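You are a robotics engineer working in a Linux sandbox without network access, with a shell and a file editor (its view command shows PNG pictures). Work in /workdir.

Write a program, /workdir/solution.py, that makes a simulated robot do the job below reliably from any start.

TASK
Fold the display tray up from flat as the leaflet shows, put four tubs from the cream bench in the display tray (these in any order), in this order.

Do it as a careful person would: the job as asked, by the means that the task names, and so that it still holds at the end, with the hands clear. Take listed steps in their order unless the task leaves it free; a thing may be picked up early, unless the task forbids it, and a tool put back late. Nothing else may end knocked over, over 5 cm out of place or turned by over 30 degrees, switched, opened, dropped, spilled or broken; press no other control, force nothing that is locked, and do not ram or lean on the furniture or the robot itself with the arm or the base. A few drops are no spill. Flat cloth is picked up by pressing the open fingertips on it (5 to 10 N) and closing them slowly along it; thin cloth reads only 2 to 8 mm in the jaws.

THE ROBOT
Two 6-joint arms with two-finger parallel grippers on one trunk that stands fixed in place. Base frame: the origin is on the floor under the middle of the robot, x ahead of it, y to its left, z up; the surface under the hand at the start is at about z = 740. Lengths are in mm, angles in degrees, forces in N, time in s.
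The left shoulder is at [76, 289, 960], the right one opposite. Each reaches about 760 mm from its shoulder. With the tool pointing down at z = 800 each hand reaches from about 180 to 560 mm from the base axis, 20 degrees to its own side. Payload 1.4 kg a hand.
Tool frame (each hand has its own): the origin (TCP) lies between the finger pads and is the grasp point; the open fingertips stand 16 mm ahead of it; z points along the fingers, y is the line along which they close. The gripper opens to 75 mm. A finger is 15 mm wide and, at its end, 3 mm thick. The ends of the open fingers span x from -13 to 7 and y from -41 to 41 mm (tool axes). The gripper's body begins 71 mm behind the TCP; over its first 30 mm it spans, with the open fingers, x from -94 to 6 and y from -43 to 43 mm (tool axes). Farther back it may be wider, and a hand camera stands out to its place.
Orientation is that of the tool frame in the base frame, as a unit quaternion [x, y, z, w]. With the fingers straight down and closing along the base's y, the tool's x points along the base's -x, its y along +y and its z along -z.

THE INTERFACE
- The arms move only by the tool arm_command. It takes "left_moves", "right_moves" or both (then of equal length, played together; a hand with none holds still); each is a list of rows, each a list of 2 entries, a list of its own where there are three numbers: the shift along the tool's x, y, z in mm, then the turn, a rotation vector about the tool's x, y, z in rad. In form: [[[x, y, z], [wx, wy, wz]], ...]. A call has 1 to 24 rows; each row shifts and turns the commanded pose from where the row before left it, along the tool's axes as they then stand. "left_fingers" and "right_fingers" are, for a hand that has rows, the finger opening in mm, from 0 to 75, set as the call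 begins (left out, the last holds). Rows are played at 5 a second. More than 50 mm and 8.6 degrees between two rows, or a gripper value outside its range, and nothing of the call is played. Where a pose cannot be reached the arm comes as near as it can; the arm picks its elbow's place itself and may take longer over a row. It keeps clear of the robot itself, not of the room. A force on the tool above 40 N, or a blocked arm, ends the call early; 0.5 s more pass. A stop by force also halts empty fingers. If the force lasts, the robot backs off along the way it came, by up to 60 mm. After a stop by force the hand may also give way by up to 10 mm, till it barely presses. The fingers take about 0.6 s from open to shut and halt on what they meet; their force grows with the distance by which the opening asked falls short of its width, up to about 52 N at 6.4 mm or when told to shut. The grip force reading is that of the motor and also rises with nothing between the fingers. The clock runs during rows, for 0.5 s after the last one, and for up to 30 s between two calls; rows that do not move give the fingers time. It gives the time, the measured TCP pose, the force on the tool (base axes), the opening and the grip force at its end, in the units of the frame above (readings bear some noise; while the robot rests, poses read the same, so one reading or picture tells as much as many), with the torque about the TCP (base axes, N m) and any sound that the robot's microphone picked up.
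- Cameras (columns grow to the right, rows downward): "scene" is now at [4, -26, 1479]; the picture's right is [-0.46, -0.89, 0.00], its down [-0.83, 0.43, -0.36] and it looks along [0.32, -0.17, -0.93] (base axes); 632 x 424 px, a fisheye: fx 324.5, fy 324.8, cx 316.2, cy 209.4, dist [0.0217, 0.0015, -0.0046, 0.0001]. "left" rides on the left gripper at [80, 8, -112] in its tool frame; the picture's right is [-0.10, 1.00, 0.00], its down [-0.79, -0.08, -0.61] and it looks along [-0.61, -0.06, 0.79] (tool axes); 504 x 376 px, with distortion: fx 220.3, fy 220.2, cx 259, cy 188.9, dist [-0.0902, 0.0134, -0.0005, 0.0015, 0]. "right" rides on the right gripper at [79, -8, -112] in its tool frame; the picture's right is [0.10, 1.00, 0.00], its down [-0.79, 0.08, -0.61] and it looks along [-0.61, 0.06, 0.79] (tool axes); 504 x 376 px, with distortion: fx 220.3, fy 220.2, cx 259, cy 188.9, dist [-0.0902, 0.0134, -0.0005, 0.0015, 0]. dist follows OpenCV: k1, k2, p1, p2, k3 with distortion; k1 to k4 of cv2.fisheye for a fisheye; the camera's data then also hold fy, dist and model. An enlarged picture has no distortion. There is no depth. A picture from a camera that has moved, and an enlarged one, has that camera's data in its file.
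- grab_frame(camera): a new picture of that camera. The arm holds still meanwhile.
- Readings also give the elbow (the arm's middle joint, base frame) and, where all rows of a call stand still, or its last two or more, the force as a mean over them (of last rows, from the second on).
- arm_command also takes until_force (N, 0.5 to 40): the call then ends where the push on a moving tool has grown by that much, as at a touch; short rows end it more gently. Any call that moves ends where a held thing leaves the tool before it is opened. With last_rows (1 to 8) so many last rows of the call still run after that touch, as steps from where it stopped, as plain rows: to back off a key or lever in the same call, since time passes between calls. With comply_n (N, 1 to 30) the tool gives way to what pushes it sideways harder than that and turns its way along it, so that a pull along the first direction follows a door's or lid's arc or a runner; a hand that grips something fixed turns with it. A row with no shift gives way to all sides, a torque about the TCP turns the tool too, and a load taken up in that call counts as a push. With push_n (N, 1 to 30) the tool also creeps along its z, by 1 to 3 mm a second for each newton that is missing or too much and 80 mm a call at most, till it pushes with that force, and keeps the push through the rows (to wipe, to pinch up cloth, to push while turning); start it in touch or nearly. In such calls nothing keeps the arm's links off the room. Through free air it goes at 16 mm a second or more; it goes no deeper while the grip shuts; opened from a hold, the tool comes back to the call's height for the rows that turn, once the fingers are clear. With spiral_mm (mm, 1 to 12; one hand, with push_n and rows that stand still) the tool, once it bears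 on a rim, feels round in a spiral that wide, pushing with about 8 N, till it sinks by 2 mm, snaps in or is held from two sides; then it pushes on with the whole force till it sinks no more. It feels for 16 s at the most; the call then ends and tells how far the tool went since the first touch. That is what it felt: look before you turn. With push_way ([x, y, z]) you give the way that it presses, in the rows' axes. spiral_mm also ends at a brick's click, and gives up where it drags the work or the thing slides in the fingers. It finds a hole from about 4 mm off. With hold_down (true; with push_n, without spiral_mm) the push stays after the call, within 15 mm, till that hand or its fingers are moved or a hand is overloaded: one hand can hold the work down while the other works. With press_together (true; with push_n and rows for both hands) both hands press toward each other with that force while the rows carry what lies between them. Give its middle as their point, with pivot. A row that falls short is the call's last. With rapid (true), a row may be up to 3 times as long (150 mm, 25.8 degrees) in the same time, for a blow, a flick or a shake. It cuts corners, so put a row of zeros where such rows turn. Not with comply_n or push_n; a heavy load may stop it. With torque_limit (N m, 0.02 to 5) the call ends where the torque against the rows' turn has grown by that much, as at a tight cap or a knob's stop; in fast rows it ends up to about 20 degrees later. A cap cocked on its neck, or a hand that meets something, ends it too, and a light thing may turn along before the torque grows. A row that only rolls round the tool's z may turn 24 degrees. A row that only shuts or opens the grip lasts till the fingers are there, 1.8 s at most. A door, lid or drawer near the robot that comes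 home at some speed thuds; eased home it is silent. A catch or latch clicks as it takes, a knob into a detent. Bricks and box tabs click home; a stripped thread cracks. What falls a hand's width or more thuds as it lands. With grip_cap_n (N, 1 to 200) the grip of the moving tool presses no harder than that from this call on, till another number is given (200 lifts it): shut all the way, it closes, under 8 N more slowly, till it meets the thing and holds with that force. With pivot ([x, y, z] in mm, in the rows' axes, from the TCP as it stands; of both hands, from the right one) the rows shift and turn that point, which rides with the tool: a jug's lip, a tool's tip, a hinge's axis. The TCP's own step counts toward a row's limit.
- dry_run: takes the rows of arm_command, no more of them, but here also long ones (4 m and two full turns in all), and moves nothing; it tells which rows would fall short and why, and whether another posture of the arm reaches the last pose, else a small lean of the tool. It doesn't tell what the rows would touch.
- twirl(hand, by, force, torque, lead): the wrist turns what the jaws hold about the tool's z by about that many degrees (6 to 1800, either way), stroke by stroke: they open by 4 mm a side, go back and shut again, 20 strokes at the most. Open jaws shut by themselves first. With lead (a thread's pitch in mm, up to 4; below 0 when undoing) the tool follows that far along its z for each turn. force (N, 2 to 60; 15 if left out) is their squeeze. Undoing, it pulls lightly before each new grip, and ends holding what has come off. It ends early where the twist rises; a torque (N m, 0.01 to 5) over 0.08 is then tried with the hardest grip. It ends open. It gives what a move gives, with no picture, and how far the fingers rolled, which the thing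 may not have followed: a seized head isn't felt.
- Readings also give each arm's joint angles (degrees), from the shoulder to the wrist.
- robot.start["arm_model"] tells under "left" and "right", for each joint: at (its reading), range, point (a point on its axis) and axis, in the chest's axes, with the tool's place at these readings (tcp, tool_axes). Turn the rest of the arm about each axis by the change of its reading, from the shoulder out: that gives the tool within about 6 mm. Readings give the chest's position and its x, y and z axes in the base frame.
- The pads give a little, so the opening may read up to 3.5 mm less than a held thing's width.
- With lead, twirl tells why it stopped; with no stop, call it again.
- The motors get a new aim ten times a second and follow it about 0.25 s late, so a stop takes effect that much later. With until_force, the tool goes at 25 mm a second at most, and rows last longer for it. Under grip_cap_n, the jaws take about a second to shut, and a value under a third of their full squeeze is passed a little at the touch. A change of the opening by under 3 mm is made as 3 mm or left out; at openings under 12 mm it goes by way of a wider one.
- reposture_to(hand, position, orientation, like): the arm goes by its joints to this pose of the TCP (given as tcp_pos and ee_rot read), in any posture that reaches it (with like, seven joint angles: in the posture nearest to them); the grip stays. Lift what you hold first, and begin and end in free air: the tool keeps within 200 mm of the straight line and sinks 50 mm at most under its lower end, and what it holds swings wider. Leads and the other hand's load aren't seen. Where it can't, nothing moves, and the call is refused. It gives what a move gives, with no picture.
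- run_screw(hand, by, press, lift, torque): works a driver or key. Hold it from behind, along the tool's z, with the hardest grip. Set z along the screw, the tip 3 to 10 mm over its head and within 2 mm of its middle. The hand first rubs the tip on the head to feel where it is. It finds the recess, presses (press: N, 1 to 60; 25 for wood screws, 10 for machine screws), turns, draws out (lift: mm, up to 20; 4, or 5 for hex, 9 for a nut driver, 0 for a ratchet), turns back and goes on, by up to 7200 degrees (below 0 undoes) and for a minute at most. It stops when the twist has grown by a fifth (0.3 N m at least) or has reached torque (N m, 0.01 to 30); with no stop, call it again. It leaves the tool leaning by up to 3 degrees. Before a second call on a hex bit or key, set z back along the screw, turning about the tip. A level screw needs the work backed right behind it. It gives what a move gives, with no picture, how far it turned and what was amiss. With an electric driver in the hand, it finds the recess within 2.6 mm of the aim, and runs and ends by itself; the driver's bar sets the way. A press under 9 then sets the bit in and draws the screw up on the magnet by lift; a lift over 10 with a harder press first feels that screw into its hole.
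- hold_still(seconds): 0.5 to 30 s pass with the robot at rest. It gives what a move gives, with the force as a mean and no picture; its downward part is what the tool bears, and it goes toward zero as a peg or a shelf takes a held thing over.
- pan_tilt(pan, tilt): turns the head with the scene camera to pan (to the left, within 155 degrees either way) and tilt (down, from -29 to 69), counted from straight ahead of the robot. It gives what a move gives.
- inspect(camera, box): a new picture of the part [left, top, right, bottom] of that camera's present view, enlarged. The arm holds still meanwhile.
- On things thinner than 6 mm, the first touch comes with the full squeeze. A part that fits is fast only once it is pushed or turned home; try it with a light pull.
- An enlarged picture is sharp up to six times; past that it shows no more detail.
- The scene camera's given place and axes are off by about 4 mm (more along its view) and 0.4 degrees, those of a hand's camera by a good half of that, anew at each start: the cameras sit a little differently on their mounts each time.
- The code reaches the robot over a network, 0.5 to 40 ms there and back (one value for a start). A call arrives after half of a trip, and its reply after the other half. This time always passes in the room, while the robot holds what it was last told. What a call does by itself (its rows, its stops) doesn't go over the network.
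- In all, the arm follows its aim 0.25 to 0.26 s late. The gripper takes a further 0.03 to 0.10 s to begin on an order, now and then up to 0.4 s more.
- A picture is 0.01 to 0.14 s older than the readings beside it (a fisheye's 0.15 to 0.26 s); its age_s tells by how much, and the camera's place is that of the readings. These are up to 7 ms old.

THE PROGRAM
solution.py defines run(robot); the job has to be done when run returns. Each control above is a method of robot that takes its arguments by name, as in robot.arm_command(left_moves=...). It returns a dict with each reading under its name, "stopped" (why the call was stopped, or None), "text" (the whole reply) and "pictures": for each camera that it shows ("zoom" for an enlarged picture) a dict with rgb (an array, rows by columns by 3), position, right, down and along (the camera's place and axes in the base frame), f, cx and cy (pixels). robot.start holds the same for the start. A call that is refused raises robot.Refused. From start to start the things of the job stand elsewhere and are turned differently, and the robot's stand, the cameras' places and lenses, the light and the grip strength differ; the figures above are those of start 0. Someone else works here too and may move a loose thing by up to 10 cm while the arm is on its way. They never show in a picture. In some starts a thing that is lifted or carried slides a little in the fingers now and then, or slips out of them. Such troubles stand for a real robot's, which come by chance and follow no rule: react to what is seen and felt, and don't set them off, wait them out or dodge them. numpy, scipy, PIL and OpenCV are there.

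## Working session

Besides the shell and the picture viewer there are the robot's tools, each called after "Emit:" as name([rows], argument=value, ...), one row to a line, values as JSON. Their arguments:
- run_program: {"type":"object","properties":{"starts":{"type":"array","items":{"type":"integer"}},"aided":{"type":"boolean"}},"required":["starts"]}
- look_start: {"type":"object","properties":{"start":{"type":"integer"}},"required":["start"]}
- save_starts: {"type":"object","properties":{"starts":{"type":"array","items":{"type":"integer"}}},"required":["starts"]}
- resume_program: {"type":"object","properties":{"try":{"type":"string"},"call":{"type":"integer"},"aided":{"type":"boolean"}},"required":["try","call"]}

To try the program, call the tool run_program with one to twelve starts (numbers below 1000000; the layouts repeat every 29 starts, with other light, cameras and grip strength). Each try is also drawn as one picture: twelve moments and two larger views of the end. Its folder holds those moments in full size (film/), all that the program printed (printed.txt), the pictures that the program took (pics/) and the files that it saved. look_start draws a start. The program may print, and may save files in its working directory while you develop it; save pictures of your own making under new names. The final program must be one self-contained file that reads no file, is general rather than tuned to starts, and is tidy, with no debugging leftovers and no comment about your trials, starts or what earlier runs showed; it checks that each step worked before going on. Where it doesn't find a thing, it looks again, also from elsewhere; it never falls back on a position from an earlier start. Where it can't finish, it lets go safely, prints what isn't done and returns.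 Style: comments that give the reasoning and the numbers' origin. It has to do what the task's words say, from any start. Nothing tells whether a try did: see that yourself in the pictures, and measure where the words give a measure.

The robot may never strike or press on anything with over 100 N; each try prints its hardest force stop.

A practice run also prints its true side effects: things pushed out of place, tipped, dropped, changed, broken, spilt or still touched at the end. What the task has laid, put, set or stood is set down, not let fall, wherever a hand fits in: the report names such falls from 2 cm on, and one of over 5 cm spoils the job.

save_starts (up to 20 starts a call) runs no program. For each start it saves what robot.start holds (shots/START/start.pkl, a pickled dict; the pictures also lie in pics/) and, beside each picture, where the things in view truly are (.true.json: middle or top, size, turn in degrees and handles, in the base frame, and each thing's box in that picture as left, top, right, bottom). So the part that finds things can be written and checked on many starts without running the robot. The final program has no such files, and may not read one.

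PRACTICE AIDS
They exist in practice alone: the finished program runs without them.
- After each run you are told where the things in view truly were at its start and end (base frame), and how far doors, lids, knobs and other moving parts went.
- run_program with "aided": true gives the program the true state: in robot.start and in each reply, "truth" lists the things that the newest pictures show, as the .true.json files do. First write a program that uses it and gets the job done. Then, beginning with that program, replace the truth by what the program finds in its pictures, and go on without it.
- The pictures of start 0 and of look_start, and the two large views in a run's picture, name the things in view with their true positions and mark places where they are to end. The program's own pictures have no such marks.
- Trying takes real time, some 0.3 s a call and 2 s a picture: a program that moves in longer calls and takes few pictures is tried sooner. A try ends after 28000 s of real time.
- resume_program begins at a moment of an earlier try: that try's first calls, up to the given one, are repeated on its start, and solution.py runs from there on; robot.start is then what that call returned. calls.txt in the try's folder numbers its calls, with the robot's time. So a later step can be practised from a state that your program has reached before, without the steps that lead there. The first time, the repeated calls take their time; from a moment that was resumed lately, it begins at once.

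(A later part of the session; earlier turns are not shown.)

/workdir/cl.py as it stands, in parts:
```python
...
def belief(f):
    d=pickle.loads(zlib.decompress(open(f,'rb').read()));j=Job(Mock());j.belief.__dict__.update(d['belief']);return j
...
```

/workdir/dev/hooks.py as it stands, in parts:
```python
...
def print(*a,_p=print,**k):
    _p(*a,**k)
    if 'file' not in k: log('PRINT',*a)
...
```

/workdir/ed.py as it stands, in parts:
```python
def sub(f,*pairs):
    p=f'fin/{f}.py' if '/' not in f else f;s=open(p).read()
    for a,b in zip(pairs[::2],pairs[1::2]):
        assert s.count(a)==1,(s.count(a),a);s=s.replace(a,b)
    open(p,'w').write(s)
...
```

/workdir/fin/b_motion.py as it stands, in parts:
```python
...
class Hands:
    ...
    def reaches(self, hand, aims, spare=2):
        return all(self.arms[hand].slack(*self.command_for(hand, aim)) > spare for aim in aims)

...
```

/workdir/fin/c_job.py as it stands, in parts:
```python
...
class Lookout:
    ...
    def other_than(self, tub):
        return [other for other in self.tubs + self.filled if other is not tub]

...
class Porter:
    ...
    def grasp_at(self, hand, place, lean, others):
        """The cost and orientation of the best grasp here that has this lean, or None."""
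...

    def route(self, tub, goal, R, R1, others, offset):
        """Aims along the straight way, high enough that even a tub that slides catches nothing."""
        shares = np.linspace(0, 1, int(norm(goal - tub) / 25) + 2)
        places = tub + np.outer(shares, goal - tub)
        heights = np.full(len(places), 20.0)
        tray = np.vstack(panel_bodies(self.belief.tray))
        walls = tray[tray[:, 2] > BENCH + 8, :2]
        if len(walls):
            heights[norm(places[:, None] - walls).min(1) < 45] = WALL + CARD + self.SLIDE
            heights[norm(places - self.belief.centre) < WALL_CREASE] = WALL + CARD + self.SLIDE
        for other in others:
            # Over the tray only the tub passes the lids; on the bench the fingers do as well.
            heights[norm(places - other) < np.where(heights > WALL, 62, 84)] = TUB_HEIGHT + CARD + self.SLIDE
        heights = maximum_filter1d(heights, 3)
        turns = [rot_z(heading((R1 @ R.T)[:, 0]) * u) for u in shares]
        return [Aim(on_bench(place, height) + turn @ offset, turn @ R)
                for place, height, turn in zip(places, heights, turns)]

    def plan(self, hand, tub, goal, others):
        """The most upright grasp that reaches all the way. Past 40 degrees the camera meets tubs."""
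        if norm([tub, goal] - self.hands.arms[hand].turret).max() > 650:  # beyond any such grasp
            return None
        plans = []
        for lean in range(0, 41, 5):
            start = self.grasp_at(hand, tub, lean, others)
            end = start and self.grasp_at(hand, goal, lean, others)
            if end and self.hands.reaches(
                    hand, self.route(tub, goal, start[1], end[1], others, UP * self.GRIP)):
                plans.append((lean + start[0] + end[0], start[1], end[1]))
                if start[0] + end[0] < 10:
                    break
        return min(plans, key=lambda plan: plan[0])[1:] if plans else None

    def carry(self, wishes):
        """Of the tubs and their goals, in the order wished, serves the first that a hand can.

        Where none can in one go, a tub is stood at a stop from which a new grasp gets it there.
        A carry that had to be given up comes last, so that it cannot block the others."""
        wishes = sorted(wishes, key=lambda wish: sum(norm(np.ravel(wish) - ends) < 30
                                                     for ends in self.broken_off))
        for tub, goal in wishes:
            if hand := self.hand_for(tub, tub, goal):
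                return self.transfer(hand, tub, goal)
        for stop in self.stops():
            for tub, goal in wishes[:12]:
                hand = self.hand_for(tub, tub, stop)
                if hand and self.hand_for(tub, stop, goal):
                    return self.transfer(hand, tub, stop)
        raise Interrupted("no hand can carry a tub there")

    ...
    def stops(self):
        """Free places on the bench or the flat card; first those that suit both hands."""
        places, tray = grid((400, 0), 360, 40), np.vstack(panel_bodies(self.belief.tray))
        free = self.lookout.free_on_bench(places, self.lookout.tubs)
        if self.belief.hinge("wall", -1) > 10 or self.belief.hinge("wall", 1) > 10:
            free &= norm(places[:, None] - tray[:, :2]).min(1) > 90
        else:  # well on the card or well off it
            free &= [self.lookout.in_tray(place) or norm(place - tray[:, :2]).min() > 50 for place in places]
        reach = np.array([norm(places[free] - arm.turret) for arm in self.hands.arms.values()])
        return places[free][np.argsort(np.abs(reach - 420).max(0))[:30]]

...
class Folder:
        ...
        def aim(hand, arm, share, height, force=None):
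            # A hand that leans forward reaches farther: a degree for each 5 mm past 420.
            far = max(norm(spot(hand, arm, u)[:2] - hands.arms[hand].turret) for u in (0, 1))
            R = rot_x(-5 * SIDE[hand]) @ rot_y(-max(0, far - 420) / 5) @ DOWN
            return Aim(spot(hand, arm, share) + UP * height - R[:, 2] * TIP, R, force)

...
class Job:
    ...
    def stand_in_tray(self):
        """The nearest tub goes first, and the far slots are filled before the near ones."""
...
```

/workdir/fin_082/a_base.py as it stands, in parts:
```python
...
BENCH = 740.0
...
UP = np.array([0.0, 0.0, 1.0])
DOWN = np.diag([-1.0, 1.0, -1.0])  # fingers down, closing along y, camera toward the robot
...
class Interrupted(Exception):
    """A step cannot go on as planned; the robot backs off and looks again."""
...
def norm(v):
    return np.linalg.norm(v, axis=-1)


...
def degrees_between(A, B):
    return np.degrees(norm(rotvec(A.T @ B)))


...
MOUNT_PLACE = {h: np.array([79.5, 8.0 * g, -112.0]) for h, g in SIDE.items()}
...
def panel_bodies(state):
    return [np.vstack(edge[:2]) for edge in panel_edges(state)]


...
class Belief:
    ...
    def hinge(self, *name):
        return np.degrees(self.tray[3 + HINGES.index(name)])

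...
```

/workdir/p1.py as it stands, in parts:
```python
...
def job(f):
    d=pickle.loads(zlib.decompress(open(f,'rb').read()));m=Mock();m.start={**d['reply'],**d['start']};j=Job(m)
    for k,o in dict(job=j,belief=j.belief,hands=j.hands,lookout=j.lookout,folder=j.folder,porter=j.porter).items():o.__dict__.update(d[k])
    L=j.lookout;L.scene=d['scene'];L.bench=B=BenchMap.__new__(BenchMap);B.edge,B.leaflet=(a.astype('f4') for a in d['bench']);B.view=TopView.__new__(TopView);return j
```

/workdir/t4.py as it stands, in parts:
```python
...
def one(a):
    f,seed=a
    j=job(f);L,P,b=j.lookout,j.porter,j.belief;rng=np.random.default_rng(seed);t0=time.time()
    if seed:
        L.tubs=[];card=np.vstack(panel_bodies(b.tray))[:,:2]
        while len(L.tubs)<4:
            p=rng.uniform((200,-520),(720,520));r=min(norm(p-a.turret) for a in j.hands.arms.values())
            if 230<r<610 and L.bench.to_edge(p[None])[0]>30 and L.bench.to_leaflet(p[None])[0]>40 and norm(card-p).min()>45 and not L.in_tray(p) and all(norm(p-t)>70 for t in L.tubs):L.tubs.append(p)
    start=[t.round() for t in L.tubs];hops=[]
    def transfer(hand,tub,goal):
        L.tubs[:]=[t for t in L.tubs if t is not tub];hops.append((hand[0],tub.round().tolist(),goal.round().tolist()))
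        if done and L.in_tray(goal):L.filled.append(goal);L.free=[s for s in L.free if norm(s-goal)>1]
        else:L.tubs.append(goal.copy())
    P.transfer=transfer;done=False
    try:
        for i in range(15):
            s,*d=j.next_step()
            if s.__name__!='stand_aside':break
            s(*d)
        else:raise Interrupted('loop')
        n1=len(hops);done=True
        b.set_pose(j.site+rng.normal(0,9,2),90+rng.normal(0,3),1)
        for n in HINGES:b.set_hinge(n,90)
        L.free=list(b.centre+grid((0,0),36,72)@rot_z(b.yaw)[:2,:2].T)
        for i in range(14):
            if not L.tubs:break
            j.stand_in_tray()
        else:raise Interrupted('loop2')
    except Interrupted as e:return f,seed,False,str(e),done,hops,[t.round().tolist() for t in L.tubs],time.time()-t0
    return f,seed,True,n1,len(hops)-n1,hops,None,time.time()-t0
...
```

```bash
cd /workdir; sed -n '/^class Lookout/,/^class Porter/p' fin/c_job.py; sed -n '/^def find_tubs/,/^def [a-z_]*(.*\(bench\|tray\)/p' fin/a_base.py | head -70
```

```text
class Lookout:
    """Finds the tray and the tubs, and keeps the belief in step with the pictures."""

    # Head pan and tilt, and where the left hand waits (the right one mirrors it). The first
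    # view shows the whole bench past the arms; the others uncover what those hid.
    VIEWS = [((0, 60), (230, 430, 980)), ((25, 55), (90, 540, 1010)), ((-25, 55), (330, 150, 1000))]
    SLOT = 36.0  # a tub this far off both axes has 23 mm to the next and 18 mm to the walls

    def __init__(self, robot, hands, belief):
        self.robot, self.hands, self.belief = robot, hands, belief
        self.gaze = self.scene = self.bench = None
        self.tubs, self.filled, self.free = [], [], []

    def picture(self, camera):
        return self.robot.grab_frame(camera=camera)["pictures"][camera]

    def enlarged(self, camera, pic, point, half):
        """The square, half mm each way, round a point in that camera's present picture."""
        height, width = pic["rgb"].shape[:2]
        size = np.clip(half * pic["f"] / norm(point - pic["position"]), 20, height / 2 - 1)
        middle = np.clip(project(pic, point), size, [width - size, height - size])
        box = [int(v) for v in (*(middle - size), *(middle + size))]
        return self.robot.inspect(camera=camera, box=box)["pictures"]["zoom"]

    def close_up(self, point, half):
        return self.enlarged("scene", self.scene, point, half)

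    def from_hand(self, hand):
        """Pictures lag the readings, so the hand first stands still for a row."""
        self.hands.play({hand: [self.hands.meant[hand]]})
        return self.picture(hand)

    def refit_tray(self, hand):
        if not (self.belief.see_tray(self.from_hand(hand), hand, self.hands.reading(hand))
                or self.belief.see_tray(self.tray_close_up())):
            raise Interrupted("the tray is not where it was")

    def confirm_tray(self, hand):
        """Refines the tray's pose from close by, and notices if it has been moved."""
        self.belief.set_pose(self.belief.centre, self.belief.yaw, 3)
        self.refit_tray(hand)

    def tray_astray(self, pic):
        """An arm may hide card, but it cannot make any show outside the tray's outline."""
        view = TopView(self.belief.corrected(pic))
        known = cv2.dilate(view.cover(panel_bodies(self.belief.tray)), disc(1))
        known |= cv2.dilate((orangeness(view.rgb) > 0.5).astype("u1"), disc(3))  # the tubs' labels
        near = (norm(view.places - self.belief.centre) < 220) & (self.bench.leaflet > 0)
        astray = (view.teal & near & (known == 0)).sum()
        return astray > 25  # cells: a strip 4 mm wide along half a wall

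    def tray_close_up(self):
        return self.close_up(on_bench(self.belief.centre), 235)

    def tubs_from(self, hand, around):
        pic = self.from_hand(hand)
        return find_tubs(self.belief.corrected(pic, hand, self.hands.reading(hand)), around, 130)

    def angle_of(self, name, hand, lowest, highest):
        """The angle of a wall or an ear, by the head's camera or else the hand's; None if unseen."""
        angles = np.arange(lowest, highest, 1.0)
        middle = panel_bodies(self.belief.tray)[list(PANELS).index(name)].mean(0)
        seen = self.belief.measure_hinge(self.belief.corrected(self.close_up(middle, 110)), name, angles)
        if not seen:
            pic = self.belief.corrected(self.from_hand(hand), hand, self.hands.reading(hand))
            seen = self.belief.measure_hinge(pic, name, angles)
        return self.belief.hinge(*name) if seen else None

    def park(self, place=VIEWS[0][1]):
        self.hands.swing({hand: Aim(np.multiply(place, [1.0, SIDE[hand], 1]), DOWN) for hand in HANDS})

    def survey(self, begun, firm):
        """Looks for the tray and all four tubs, from one view after another till they are seen.

        Begun are the long walls and ends that have been worked on, and firm those that are up."""
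        self.tubs, self.filled, tray_seen = [], [], False
        complete = {("outer", -1), ("outer", 1)} <= firm
        for gaze, place in self.VIEWS:
            self.park(place)
            if gaze != self.gaze:
                self.gaze = gaze
                self.robot.pan_tilt(pan=gaze[0], tilt=gaze[1])
                self.robot.hold_still(seconds=0.5)
            self.scene = self.picture("scene")
            if tray_seen:
                self.locate_tubs(complete)
            elif self.locate_tray(begun, firm, least=0.3 if complete else 0.45):
                tray_seen = True
                self.locate_tubs(complete)
                if complete:
                    self.look_into_tray()
            if len(self.tubs) + len(self.filled) >= 4:
                return
        if not tray_seen:
            raise Interrupted("the tray is nowhere to be seen")

    def locate_tray(self, begun, firm, least):
        """Tries three accounts of the picture in turn: the tray is where and as it was left,
        it has been moved, or a part that was up has come down."""
        belief = self.belief
        view, before = TopView(belief.corrected(self.scene)), (belief.x, belief.P)
        accounts = [(False, begun - firm), (True, begun - firm), (True, begun)]
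        for search, doubted in accounts if self.bench else accounts[2:]:
            belief.x, belief.P = (a.copy() for a in before)
            if search and not belief.search_tray(view):
                break
            belief.set_pose(belief.centre, belief.yaw, 12 if search else 6)
            for part in sorted(doubted):
                belief.classify(view, part)
            if belief.see_tray(self.tray_close_up(), least=least):
                self.bench = self.bench or BenchMap(view, view.cover(panel_bodies(belief.tray)))
                if (search and doubted == begun) or not self.tray_astray(self.scene):
                    return True
        belief.x, belief.P = before
        return False

    def locate_tubs(self, complete):
        for tub in find_tubs(self.belief.corrected(self.scene), (450, 0), 600):
            new = all(norm(tub - other) > TUB_RADIUS for other in self.tubs)
            if new and not (complete and self.in_tray(tub)) and self.bench.to_edge(tub[None])[0] > -20:
                self.tubs.append(tub)

    def views_into_tray(self):
        """The head's camera, and then each hand's, which see it in other light."""
        centre = self.belief.centre
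        yield self.belief.corrected(self.close_up(on_bench(centre, 60), 130))
        for hand in HANDS:
            # From 120 mm short of the tray's middle, the fingers hide nothing of its inside.
            self.hands.swing({hand: Aim(on_bench(centre - (120, 0), 200), DOWN)}, fingers={hand: 75})
            pic = self.belief.corrected(self.from_hand(hand), hand, self.hands.reading(hand))
            self.park()
            yield pic

    def look_into_tray(self):
        """A slot counts as free only if all the orange in the tray is accounted for."""
        centre, turn = self.belief.centre, rot_z(self.belief.yaw)[:2, :2]
        slots = centre + grid((0, 0), self.SLOT, 2 * self.SLOT) @ turn.T
        mouth = on_bench(centre + grid((0, 0), 72, 3) @ turn.T, WALL)
        for pic in self.views_into_tray():
            lids = [lid for lid in find_lids(pic, centre) if self.in_tray(lid)]
            # 40 points are 360 square mm, a sixth of what the least visible tub shows.
            clear = stray_orange(pic, mouth, lids + self.tubs) < 40
            if clear:
                break
        # A tub 15 mm off its slot is in the next one's way, and so counts as still to be placed.
        for lid in lids:
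            (self.filled if len(lids) == 4 or norm(slots - lid).min() < 15 else self.tubs).append(lid)
        self.free = [slot for slot in slots if clear and all(norm(slot - lid) > 15 for lid in self.filled)]

    def in_tray(self, place):
        return np.abs((place - self.belief.centre) @ rot_z(self.belief.yaw)[:2, :2]).max() < WALL_CREASE

    def other_than(self, tub):
        return [other for other in self.tubs + self.filled if other is not tub]

    def free_on_bench(self, places, tubs):
        """Where a tub has room to stand, and the open fingers (41 mm each way) room to take it."""
        free = (self.bench.to_edge(places) > 45) & (self.bench.to_leaflet(places) > 70)
        return free & np.all([norm(places - tub) > 100 for tub in tubs], axis=0)

    def calibrate(self):
        """Each hand looks at the flat blank from four poses that spread its joints widely."""
        hands, belief = self.hands, self.belief
        looks = [((-70, 60, 160), 0, 0, 0), ((-30, 90, 125), -70, -20, 0),
                 ((-100, 60, 115), -50, 0, -25), ((0, 30, 125), 45, -20, -10)]
        for hand in HANDS:
            sign, good, tips_seen = SIDE[hand], 0, False
            for shift, yaw, sideways, forward in looks:
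                p = on_bench(belief.centre) + np.multiply(shift, [1, sign, 1])
                R = rot_x(sideways * sign) @ rot_y(forward) @ rot_z(yaw * sign) @ DOWN
                easy = np.array([360, 200 * sign, p[2]])  # the middle of the hand's reach
                aims = (Aim(p + (easy - p) * u, R) for u in np.linspace(0, 1, 21))
                aim = next((aim for aim in aims if hands.reaches(hand, [aim], 4)), None)
                if aim is None:
                    continue
                hands.swing({hand: aim}, fingers={hand: 75})
                pic, reading = self.from_hand(hand), hands.reading(hand)
                if not tips_seen:
                    tips = self.enlarged(hand, pic, reading[0] + reading[1] @ [6, 0, TIP], 54)
                    tips_seen = belief.see_fingertips(tips, hand, reading, hands.opening(hand))
                good += belief.see_tray(pic, hand, reading)
            if good < 3:
                raise Interrupted(f"the {hand} hand did not see the blank where it was")
            hands.swing({hand: Aim(np.array([340, 260 * sign, BENCH + 200]), DOWN)})


# ---------------------------------------------------------------- moving the tubs

class Porter:
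def find_tubs(pic, centre, half):
    """Places of the upright tubs within a square."""
    orange = orangeness(pic["rgb"])
    places = grid(centre, half, 4)
    places = places[sample(orange, project(pic, on_bench(places, TUB_HEIGHT))) > 0.2]
    fit = tub_fit(pic, orange, places, 4.5) if len(places) else np.zeros(1)
    tubs = []
    while fit.max() > 0.55:
        rough = places[fit.argmax()]
        near = grid(rough, 5, 0.5)
        fine = tub_fit(pic, orange, near, 2.5)
        tub = np.average(near, axis=0, weights=np.maximum(fine - fine.max() + 0.03, 0))
        # Two tubs that overlap in the picture feign a third, which has no orange of its own.
        core = np.vstack([on_bench(grid(tub, 12, 6), z) for z in (15, TUB_HEIGHT)])
        if stray_orange(pic, core, tubs):
            tubs.append(tub)
        fit[norm(places - rough) < 42] = 0
    return tubs


def find_lids(pic, centre):
    """Places of the upright tubs in the tray, whose walls hide their feet.

    A lid is a disc that is reddish all over, and the label has a teal band 15 mm below it."""
    places, top = grid(centre, 80, 2), TUB_HEIGHT + CARD
    ring = tub_rings(pic, (redness(pic["rgb"]) > 0.06).astype("f4"), places)
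    fit = np.min([ring(radius, top, np.arange(0, 360, 15)) for radius in (7, 14, 21)], axis=0)
    fit -= 0.5 * ring(TUB_RADIUS, top - 15, np.arange(130, 231, 10))
    lids = []
    while fit.max() > 0.8:
        near = norm(places - places[fit.argmax()]) < 42
        lids.append(places[near & (fit > fit.max() - 0.05)].mean(0))
        fit[near] = 0
    return lids


def stray_orange(pic, points, tubs):
    """How many of these points show orange that does not belong to one of these upright tubs."""
    known = np.zeros(pic["rgb"].shape[:2], "u1")
    rim = (TUB_RADIUS + 7) * np.array([toward(angle)[::2] for angle in range(0, 360, 20)])
    for tub in tubs:
        fill_hull(known, project(pic, np.vstack([on_bench(tub + rim, z) for z in (0, TUB_HEIGHT + CARD)])))
    pixels = project(pic, points)
    return ((sample(orangeness(pic["rgb"]), pixels) > 0.5) & (sample(known, pixels, order=0) == 0)).sum()


# ---------------------------------------------------------------- the blank

# The tray's frame has X along the long walls, Y across them, and its origin under the base's
# middle. Sizes are those of the blank's outline and creases as the cameras show them.
CARD = 3.0
WALL_CREASE, EAR_CREASE, END_CREASE = 81.5, 85.0, 88.3
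WALL = 48.0    # height of every wall
FLAP = 100.7   # outer wall, top strip and inner wall together
Panel = namedtuple("Panel", "parent pivot axis outline")


def lay_out_panels():
    def box(x0, x1, y0, y1):
        return [(x0, -y0), (x1, -y1), (x1, y1), (x0, y0)]

    panels = {"base": Panel(None, None, None, box(-END_CREASE, END_CREASE, *[WALL_CREASE] * 2))}
    wall = [(-85.3, WALL_CREASE), (85.3, WALL_CREASE), (85.3, 129.5), (-85.3, 129.5)]
    ear = [(85, 84), (158, 84), (162.2, 88), (162.2, 112), (137, 124.2), (85, 127.6)]
    for sy in (-1, 1):
        panels["wall", sy] = Panel("base", (0, WALL_CREASE * sy, CARD / 2), (sy, 0, 0),
                                   np.multiply(wall, (1, sy)))
        for sx in (-1, 1):
            panels["ear", sy, sx] = Panel(("wall", sy), (EAR_CREASE * sx, 0, CARD / 2), (0, -sx, 0),
                                          np.multiply(ear, (sx, sy)))
```

```bash
cd /workdir; cp -r fin fin_088; cat > e1.py <<'E'
from ed import *
sub('fin/c_job.py',
'''    def plan(self, hand, tub, goal, others):
        """The most upright grasp that reaches all the way. Past 40 degrees the camera meets tubs."""
        if norm([tub, goal] - self.hands.arms[hand].turret).max() > 650:  # beyond any such grasp
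            return None
        plans = []
        for lean in range(0, 41, 5):
            start = self.grasp_at(hand, tub, lean, others)
            end = start and self.grasp_at(hand, goal, lean, others)
            if end and self.hands.reaches(
                    hand, self.route(tub, goal, start[1], end[1], others, UP * self.GRIP)):
                plans.append((lean + start[0] + end[0], start[1], end[1]))
                if start[0] + end[0] < 10:
                    break
        return min(plans, key=lambda plan: plan[0])[1:] if plans else None
''',
'''    def camera_clear(self, hand, route, others):
        """Whether the hand's camera, 35 mm in radius, passes the other tubs and the tray's corners."""
        cameras = np.array([aim.p + aim.R @ MOUNT_PLACE[hand] for aim in route])[:, :2]
        return (norm(cameras - self.belief.centre).min() > 175
                and all(norm(cameras - other).min() > 80 for other in others))

    def plan(self, hand, tub, goal, others):
        """The most upright grasp that reaches all the way.

        Past a lean of 40 degrees the camera comes down among the tubs, and past 55 to the bench."""
        distance = norm([tub, goal] - self.hands.arms[hand].turret)
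        if distance.max() > 700:  # beyond any grasp
            return None
        plans = []
        for lean in range(0, 56 if distance[0] > 600 else 41, 5):
            start = self.grasp_at(hand, tub, lean, others)
            end = start and self.grasp_at(hand, goal, lean, others)
            route = end and self.route(tub, goal, start[1], end[1], others, UP * self.GRIP)
            if route and self.hands.reaches(hand, route) and (
                    lean <= 40 or self.camera_clear(hand, route, others)):
                plans.append((lean + start[0] + end[0], start[1], end[1]))
                if start[0] + end[0] < 10:
                    break
        return min(plans, key=lambda plan: plan[0])[1:] if plans else None
''')
E
python3 e1.py; python3 mk.py final; cat > q3.py <<'E'
exec(open('p1.py').read())
import time
j=job('runs/088_start30061/376.state');L,P,b,H=j.lookout,j.porter,j.belief,j.hands
print(P.stops().tolist())
def transfer(hand,tub,goal):
    pl=P.plan(hand,tub,goal,L.other_than(tub));print(hand,tub,goal,[degrees_between(DOWN,R) for R in pl],np.degrees(np.arccos(-pl[0][2,2])))
P.transfer=transfer
t=time.time();j.stand_in_tray();print(time.time()-t)
E
python3 q3.py; sed -i 's/230<r<610/230<r<675/; s/(720,520)/(760,520)/' t4.py; time python3 t4.py 6 | cut -c1-400
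```

```text
[[280.0, 40.0], [280.0, 80.0], [240.0, 80.0], [280.0, 120.0], [320.0, 200.0], [280.0, 160.0], [240.0, 120.0], [280.0, 200.0], [320.0, 240.0], [280.0, 240.0], [240.0, 160.0], [360.0, 240.0], [280.0, 280.0], [480.0, -160.0], [240.0, 200.0], [320.0, 280.0], [400.0, 240.0], [240.0, 240.0], [520.0, -160.0], [360.0, 280.0], [280.0, 320.0], [240.0, 320.0], [240.0, 280.0], [440.0, 240.0], [400.0, 280.0], [320.0, 320.0], [560.0, -160.0], [520.0, -200.0], [240.0, 360.0], [480.0, 240.0]]
right [ 702.1 -352.2] [280.  40.] [np.float64(45.226602312248176), np.float64(71.50346163592027)] 45.0
0.4375638961791992
2 36
('runs/069_start8027/38.state', 1, False, 'no hand can carry a tub there', False, [('l', [622.0, 40.0], [480.0, 360.0])], [[487.0, 468.0], [664.0, -94.0], [508.0, -491.0], [480.0, 360.0]], 40.59727191925049)
('runs/077_start30003/38.state', 0, True, 4, 4, [('l', [299.0, 45.0], [250.0, 230.0]), ('l', [360.0, 322.0], [360.0, 390.0]), ('r', [622.0, -154.0], [640.0, -210.0]), ('r', [522.0, -193.0], [630.0, -330.0]), ('r', [640.0, -210.0], [508.0, -6.0]), ('r', [250.0, 230.0], [506.0, 66.0]), ('l', [360.0, 390.0], [434.0, 64.0]), ('r', [630.0, -330.0], [436.0, -8.0])], None, 0.7294895648956299)
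('runs/077_start30009/38.state', 1, False, 'no hand can carry a tub there', False, [('l', [622.0, 40.0], [480.0, 360.0])], [[487.0, 468.0], [664.0, -94.0], [508.0, -491.0], [480.0, 360.0]], 41.989341020584106)
214 216 [  8 107  64  22  13] [  0   0   0   0 214] [ 0.5  0.8 42. ]
real	1m56.582s
user	3m25.365s
sys	0m0.178s
```

```bash
cd /workdir; cat > e1.py <<'E'
from ed import *
sub('fin/c_job.py',
'''    def route(self, tub, goal, R, R1, others, offset):
''','''    def walls(self):
        """The corners of whatever card stands up."""
        tray = np.vstack(panel_bodies(self.belief.tray))
        return tray[tray[:, 2] > BENCH + 8, :2]

    def route(self, tub, goal, R, R1, others, offset):
''',
'''        heights = np.full(len(places), 20.0)
        tray = np.vstack(panel_bodies(self.belief.tray))
        walls = tray[tray[:, 2] > BENCH + 8, :2]
''','''        heights, walls = np.full(len(places), 20.0), self.walls()
''',
'''        """Whether the hand's camera, 35 mm in radius, passes the other tubs and the tray's corners."""
        cameras = np.array([aim.p + aim.R @ MOUNT_PLACE[hand] for aim in route])[:, :2]
        return (norm(cameras - self.belief.centre).min() > 175
                and all(norm(cameras - other).min() > 80 for other in others))
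''','''        """Whether the hand's camera, 35 mm in radius, misses the tubs and walls by 20 mm."""
        cameras = np.array([aim.p + aim.R @ MOUNT_PLACE[hand] for aim in route])[:, :2]
        if len(self.walls()) and norm(cameras - self.belief.centre).min() < 175:
            return False
        return all(norm(cameras - other).min() > 80 for other in others)
''',
'''        for stop in self.stops():
''','''        for stop in sorted(self.stops(), key=lambda stop: norm(stop - wishes[0][0])) if wishes else []:
''',
'''"""Free places on the bench or the flat card; first those that suit both hands."""''',
'''"""The free places, on the bench or the flat card, that suit both hands best."""''',
'''        if self.belief.hinge("wall", -1) > 10 or self.belief.hinge("wall", 1) > 10:
''','''        if len(self.walls()):
''')
sub('fin/c_job.py','''        for stop in sorted(self.stops(), key=lambda stop: norm(stop - wishes[0][0])) if wishes else []:
''','''        for stop in sorted(self.stops(), key=lambda stop: sum(norm(stop - tub) for tub, _ in wishes[:1])):
''')
E
python3 e1.py; python3 mk.py final;python3 q3.py; time python3 t4.py 6 | cut -c1-400
```

```text
[[280.0, 40.0], [280.0, 80.0], [240.0, 80.0], [280.0, 120.0], [320.0, 200.0], [280.0, 160.0], [240.0, 120.0], [280.0, 200.0], [320.0, 240.0], [280.0, 240.0], [240.0, 160.0], [360.0, 240.0], [280.0, 280.0], [480.0, -160.0], [240.0, 200.0], [320.0, 280.0], [400.0, 240.0], [240.0, 240.0], [520.0, -160.0], [360.0, 280.0], [280.0, 320.0], [240.0, 320.0], [240.0, 280.0], [440.0, 240.0], [400.0, 280.0], [320.0, 320.0], [560.0, -160.0], [520.0, -200.0], [240.0, 360.0], [480.0, 240.0]]
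right [ 702.1 -352.2] [ 520. -200.] [np.float64(45.226602312248176), np.float64(46.55755366983136)] 45.0
0.41336846351623535
2 36
('runs/077_start30003/38.state', 0, True, 4, 4, [('l', [299.0, 45.0], [250.0, 230.0]), ('l', [360.0, 322.0], [360.0, 390.0]), ('r', [622.0, -154.0], [640.0, -210.0]), ('r', [522.0, -193.0], [630.0, -330.0]), ('r', [640.0, -210.0], [508.0, -6.0]), ('r', [250.0, 230.0], [506.0, 66.0]), ('l', [360.0, 390.0], [434.0, 64.0]), ('r', [630.0, -330.0], [436.0, -8.0])], None, 0.7464866638183594)
216 216 [  8 107  66  22  13] [  0   0   0   0 216] [0.6 0.8 1.3]
real	1m4.824s
user	2m7.505s
sys	0m0.174s
```

```bash
cd /workdir; cat > e1.py <<'E'
from ed import *
sub('fin/c_job.py','''        for stop in sorted(self.stops(), key=lambda stop: sum(norm(stop - tub) for tub, _ in wishes[:1])):
''','''        for stop in sorted(self.stops(), key=lambda stop: norm(stop - wishes[0][0])):
''','''        wishes = sorted(wishes, key=lambda wish: sum(norm(np.ravel(wish) - ends) < 30
''','''        if not wishes:
            raise Interrupted("no free place is seen for a tub")
        wishes = sorted(wishes, key=lambda wish: sum(norm(np.ravel(wish) - ends) < 30
''')
E
python3 e1.py; cat dev/gr.py | head -40; python3 mk.py from=088_start30061:376
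```

```text
def experiment(j):
    H,L,P,b=j.hands,j.lookout,j.porter,j.belief
    def show(tag,hand):
        pic=L.picture(hand);p,R=H.pose(hand)
        T=[t for t in H.robot.truth if t['name']=='tub']
        if not T:log(tag,'none');return
        t=min(T,key=lambda t:norm(np.array(t['centre'])-p))
        log('@@',tag,H.robot.n,'t %.1f'%H.robot.t,'tool',R.T@(np.array(t['centre'])-p),'z',t['centre'][2],'tilt',t['tilt'],'w',H.opening(hand),H.reply[hand+'_grip_force'])
    hand='right'
    for k,cap in enumerate(CAPS):
      try:
        L.survey(j.folder.begun,j.folder.firm)
        tub=min(L.tubs,key=lambda t:norm(t-(290,-300)));others=[t for t in L.tubs if t is not tub];goal=np.array((300,-370) if tub[1]>-320 else (300,-270),float)
        tub,R,R1=P.approach(hand,tub,goal,others)
        P.lower(hand, Aim(on_bench(tub, P.GRIP), R))
        H.grip(hand,0,force=cap,rows=3);show('cap %d picked'%cap,hand)
        off=H.pose(hand)[0]-P.foot(tub);off=off-R[:,1]*(off@R[:,1])
        H.move({hand:[Aim(on_bench(place,h)+off,R) for place,h in[(tub,20),(tub,100),(tub+(60,150),100),(tub+(60,250),100),(goal,100),(goal,30)]]});show('carry',hand)
        P.put_down(hand,on_bench(goal)+off,R);show('down',hand)
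      except Interrupted as e:
        log('@@ interrupted',e);j.back_off()
CAPS=[6,8,10,12,14,16,18,8,8,10,10,12,12,8]
```

Emit:
resume_program(try="088_start30061", call=376)

```text
start 30061: the program ran to its end; ended at 650 s after 37 calls; force stops 0; side effects: none; picture: runs/089_start30061/film.png
truly, at the start (base frame, mm): display tray middle [516.0, 101.0, 741.0], turned 123.0 degrees; tub middle [523.0, -199.0, 780.0], turned -52.0 degrees; display tray inside top [512.0, 99.0, 743.0], turned 123.0 degrees; tub middle [625.0, -159.0, 780.0], turned -12.0 degrees; tub middle [301.0, 40.0, 780.0], turned -56.0 degrees; tub middle [362.0, 317.0, 780.0], turned -43.0 degrees; display tray right back ear middle [362.0, 146.0, 741.0], turned to 0.0 degrees (shut 90.0, open 0.0); display tray right inner wall middle [425.0, 241.0, 741.0], turned to 0.0 degrees (shut 90.0, open 0.0); display tray right wall top middle [439.0, 218.0, 741.0], turned to 0.0 degrees (shut 90.0, open 0.0); display tray right outer wall middle [454.0, 195.0, 741.0], turned to 0.0 degrees (shut 90.0, open 0.0); display tray back wall middle [427.0, 43.0, 741.0], turned to 0.0 degrees (shut 90.0, open 0.0); display tray right front ear middle [537.0, 260.0, 741.0], turned to 0.0 degrees (shut 90.0, open 0.0); display tray front wall middle [604.0, 159.0, 741.0], turned to 0.0 degrees (shut 90.0, open 0.0); display tray left back ear middle [495.0, -58.0, 741.0], turned to 0.0 degrees (shut 90.0, open 0.0); display tray left outer wall middle [577.0, 7.0, 741.0], turned to 0.0 degrees (shut 90.0, open 0.0); display tray left wall top middle [592.0, -16.0, 741.0], turned to 0.0 degrees (shut 90.0, open 0.0)
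truly, at the end (base frame, mm): display tray middle [489.0, 40.0, 741.0], turned 89.0 degrees; tub middle [518.0, 70.0, 783.0], turned -61.0 degrees; display tray inside top [485.0, 40.0, 743.0], turned 89.0 degrees; tub middle [453.0, 75.0, 783.0], turned -55.0 degrees; tub middle [514.0, -3.0, 783.0], turned 7.0 degrees; tub middle [446.0, 4.0, 783.0], turned -56.0 degrees; display tray right back ear middle [445.0, 126.0, 765.0], turned to 89.7 degrees (shut 90.0, open 0.0); display tray right wall top middle [490.0, 125.0, 789.0], turned to 91.4 degrees (shut 90.0, open 0.0); display tray right outer wall middle [490.0, 128.0, 766.0], turned to 89.4 degrees (shut 90.0, open 0.0)
truly, parts that move: display tray right back ear turns from 90 (shut) to 0 (open) degrees: 0 at the start, -78.8 to 160.3 on the way, 89.7 at the end; display tray right inner wall turns from 90 (shut) to 0 (open) degrees: 0 at the start, 0 to 110 on the way, 87.8 at the end; display tray right wall top turns from 90 (shut) to 0 (open) degrees: 0 at the start, 0 to 99.8 on the way, 91.4 at the end; display tray right outer wall turns from 90 (shut) to 0 (open) degrees: 0 at the start, 0 to 90.5 on the way, 89.4 at the end; display tray back wall turns from 90 (shut) to 0 (open) degrees: 0 at the start, -0.1 to 161.1 on the way, 89.4 at the end; display tray right front ear turns from 90 (shut) to 0 (open) degrees: 0 at the start, -78.8 to 158.5 on the way, 89.7 at the end; display tray front wall turns from 90 (shut) to 0 (open) degrees: 0 at the start, -0.1 to 161.1 on the way, 89.4 at the end; display tray left back ear turns from 90 (shut) to 0 (open) degrees: 0 at the start, -78.8 to 166.6 on the way, 89.7 at the end
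Done: the tray is folded and locked, and the four tubs stand in it.
```

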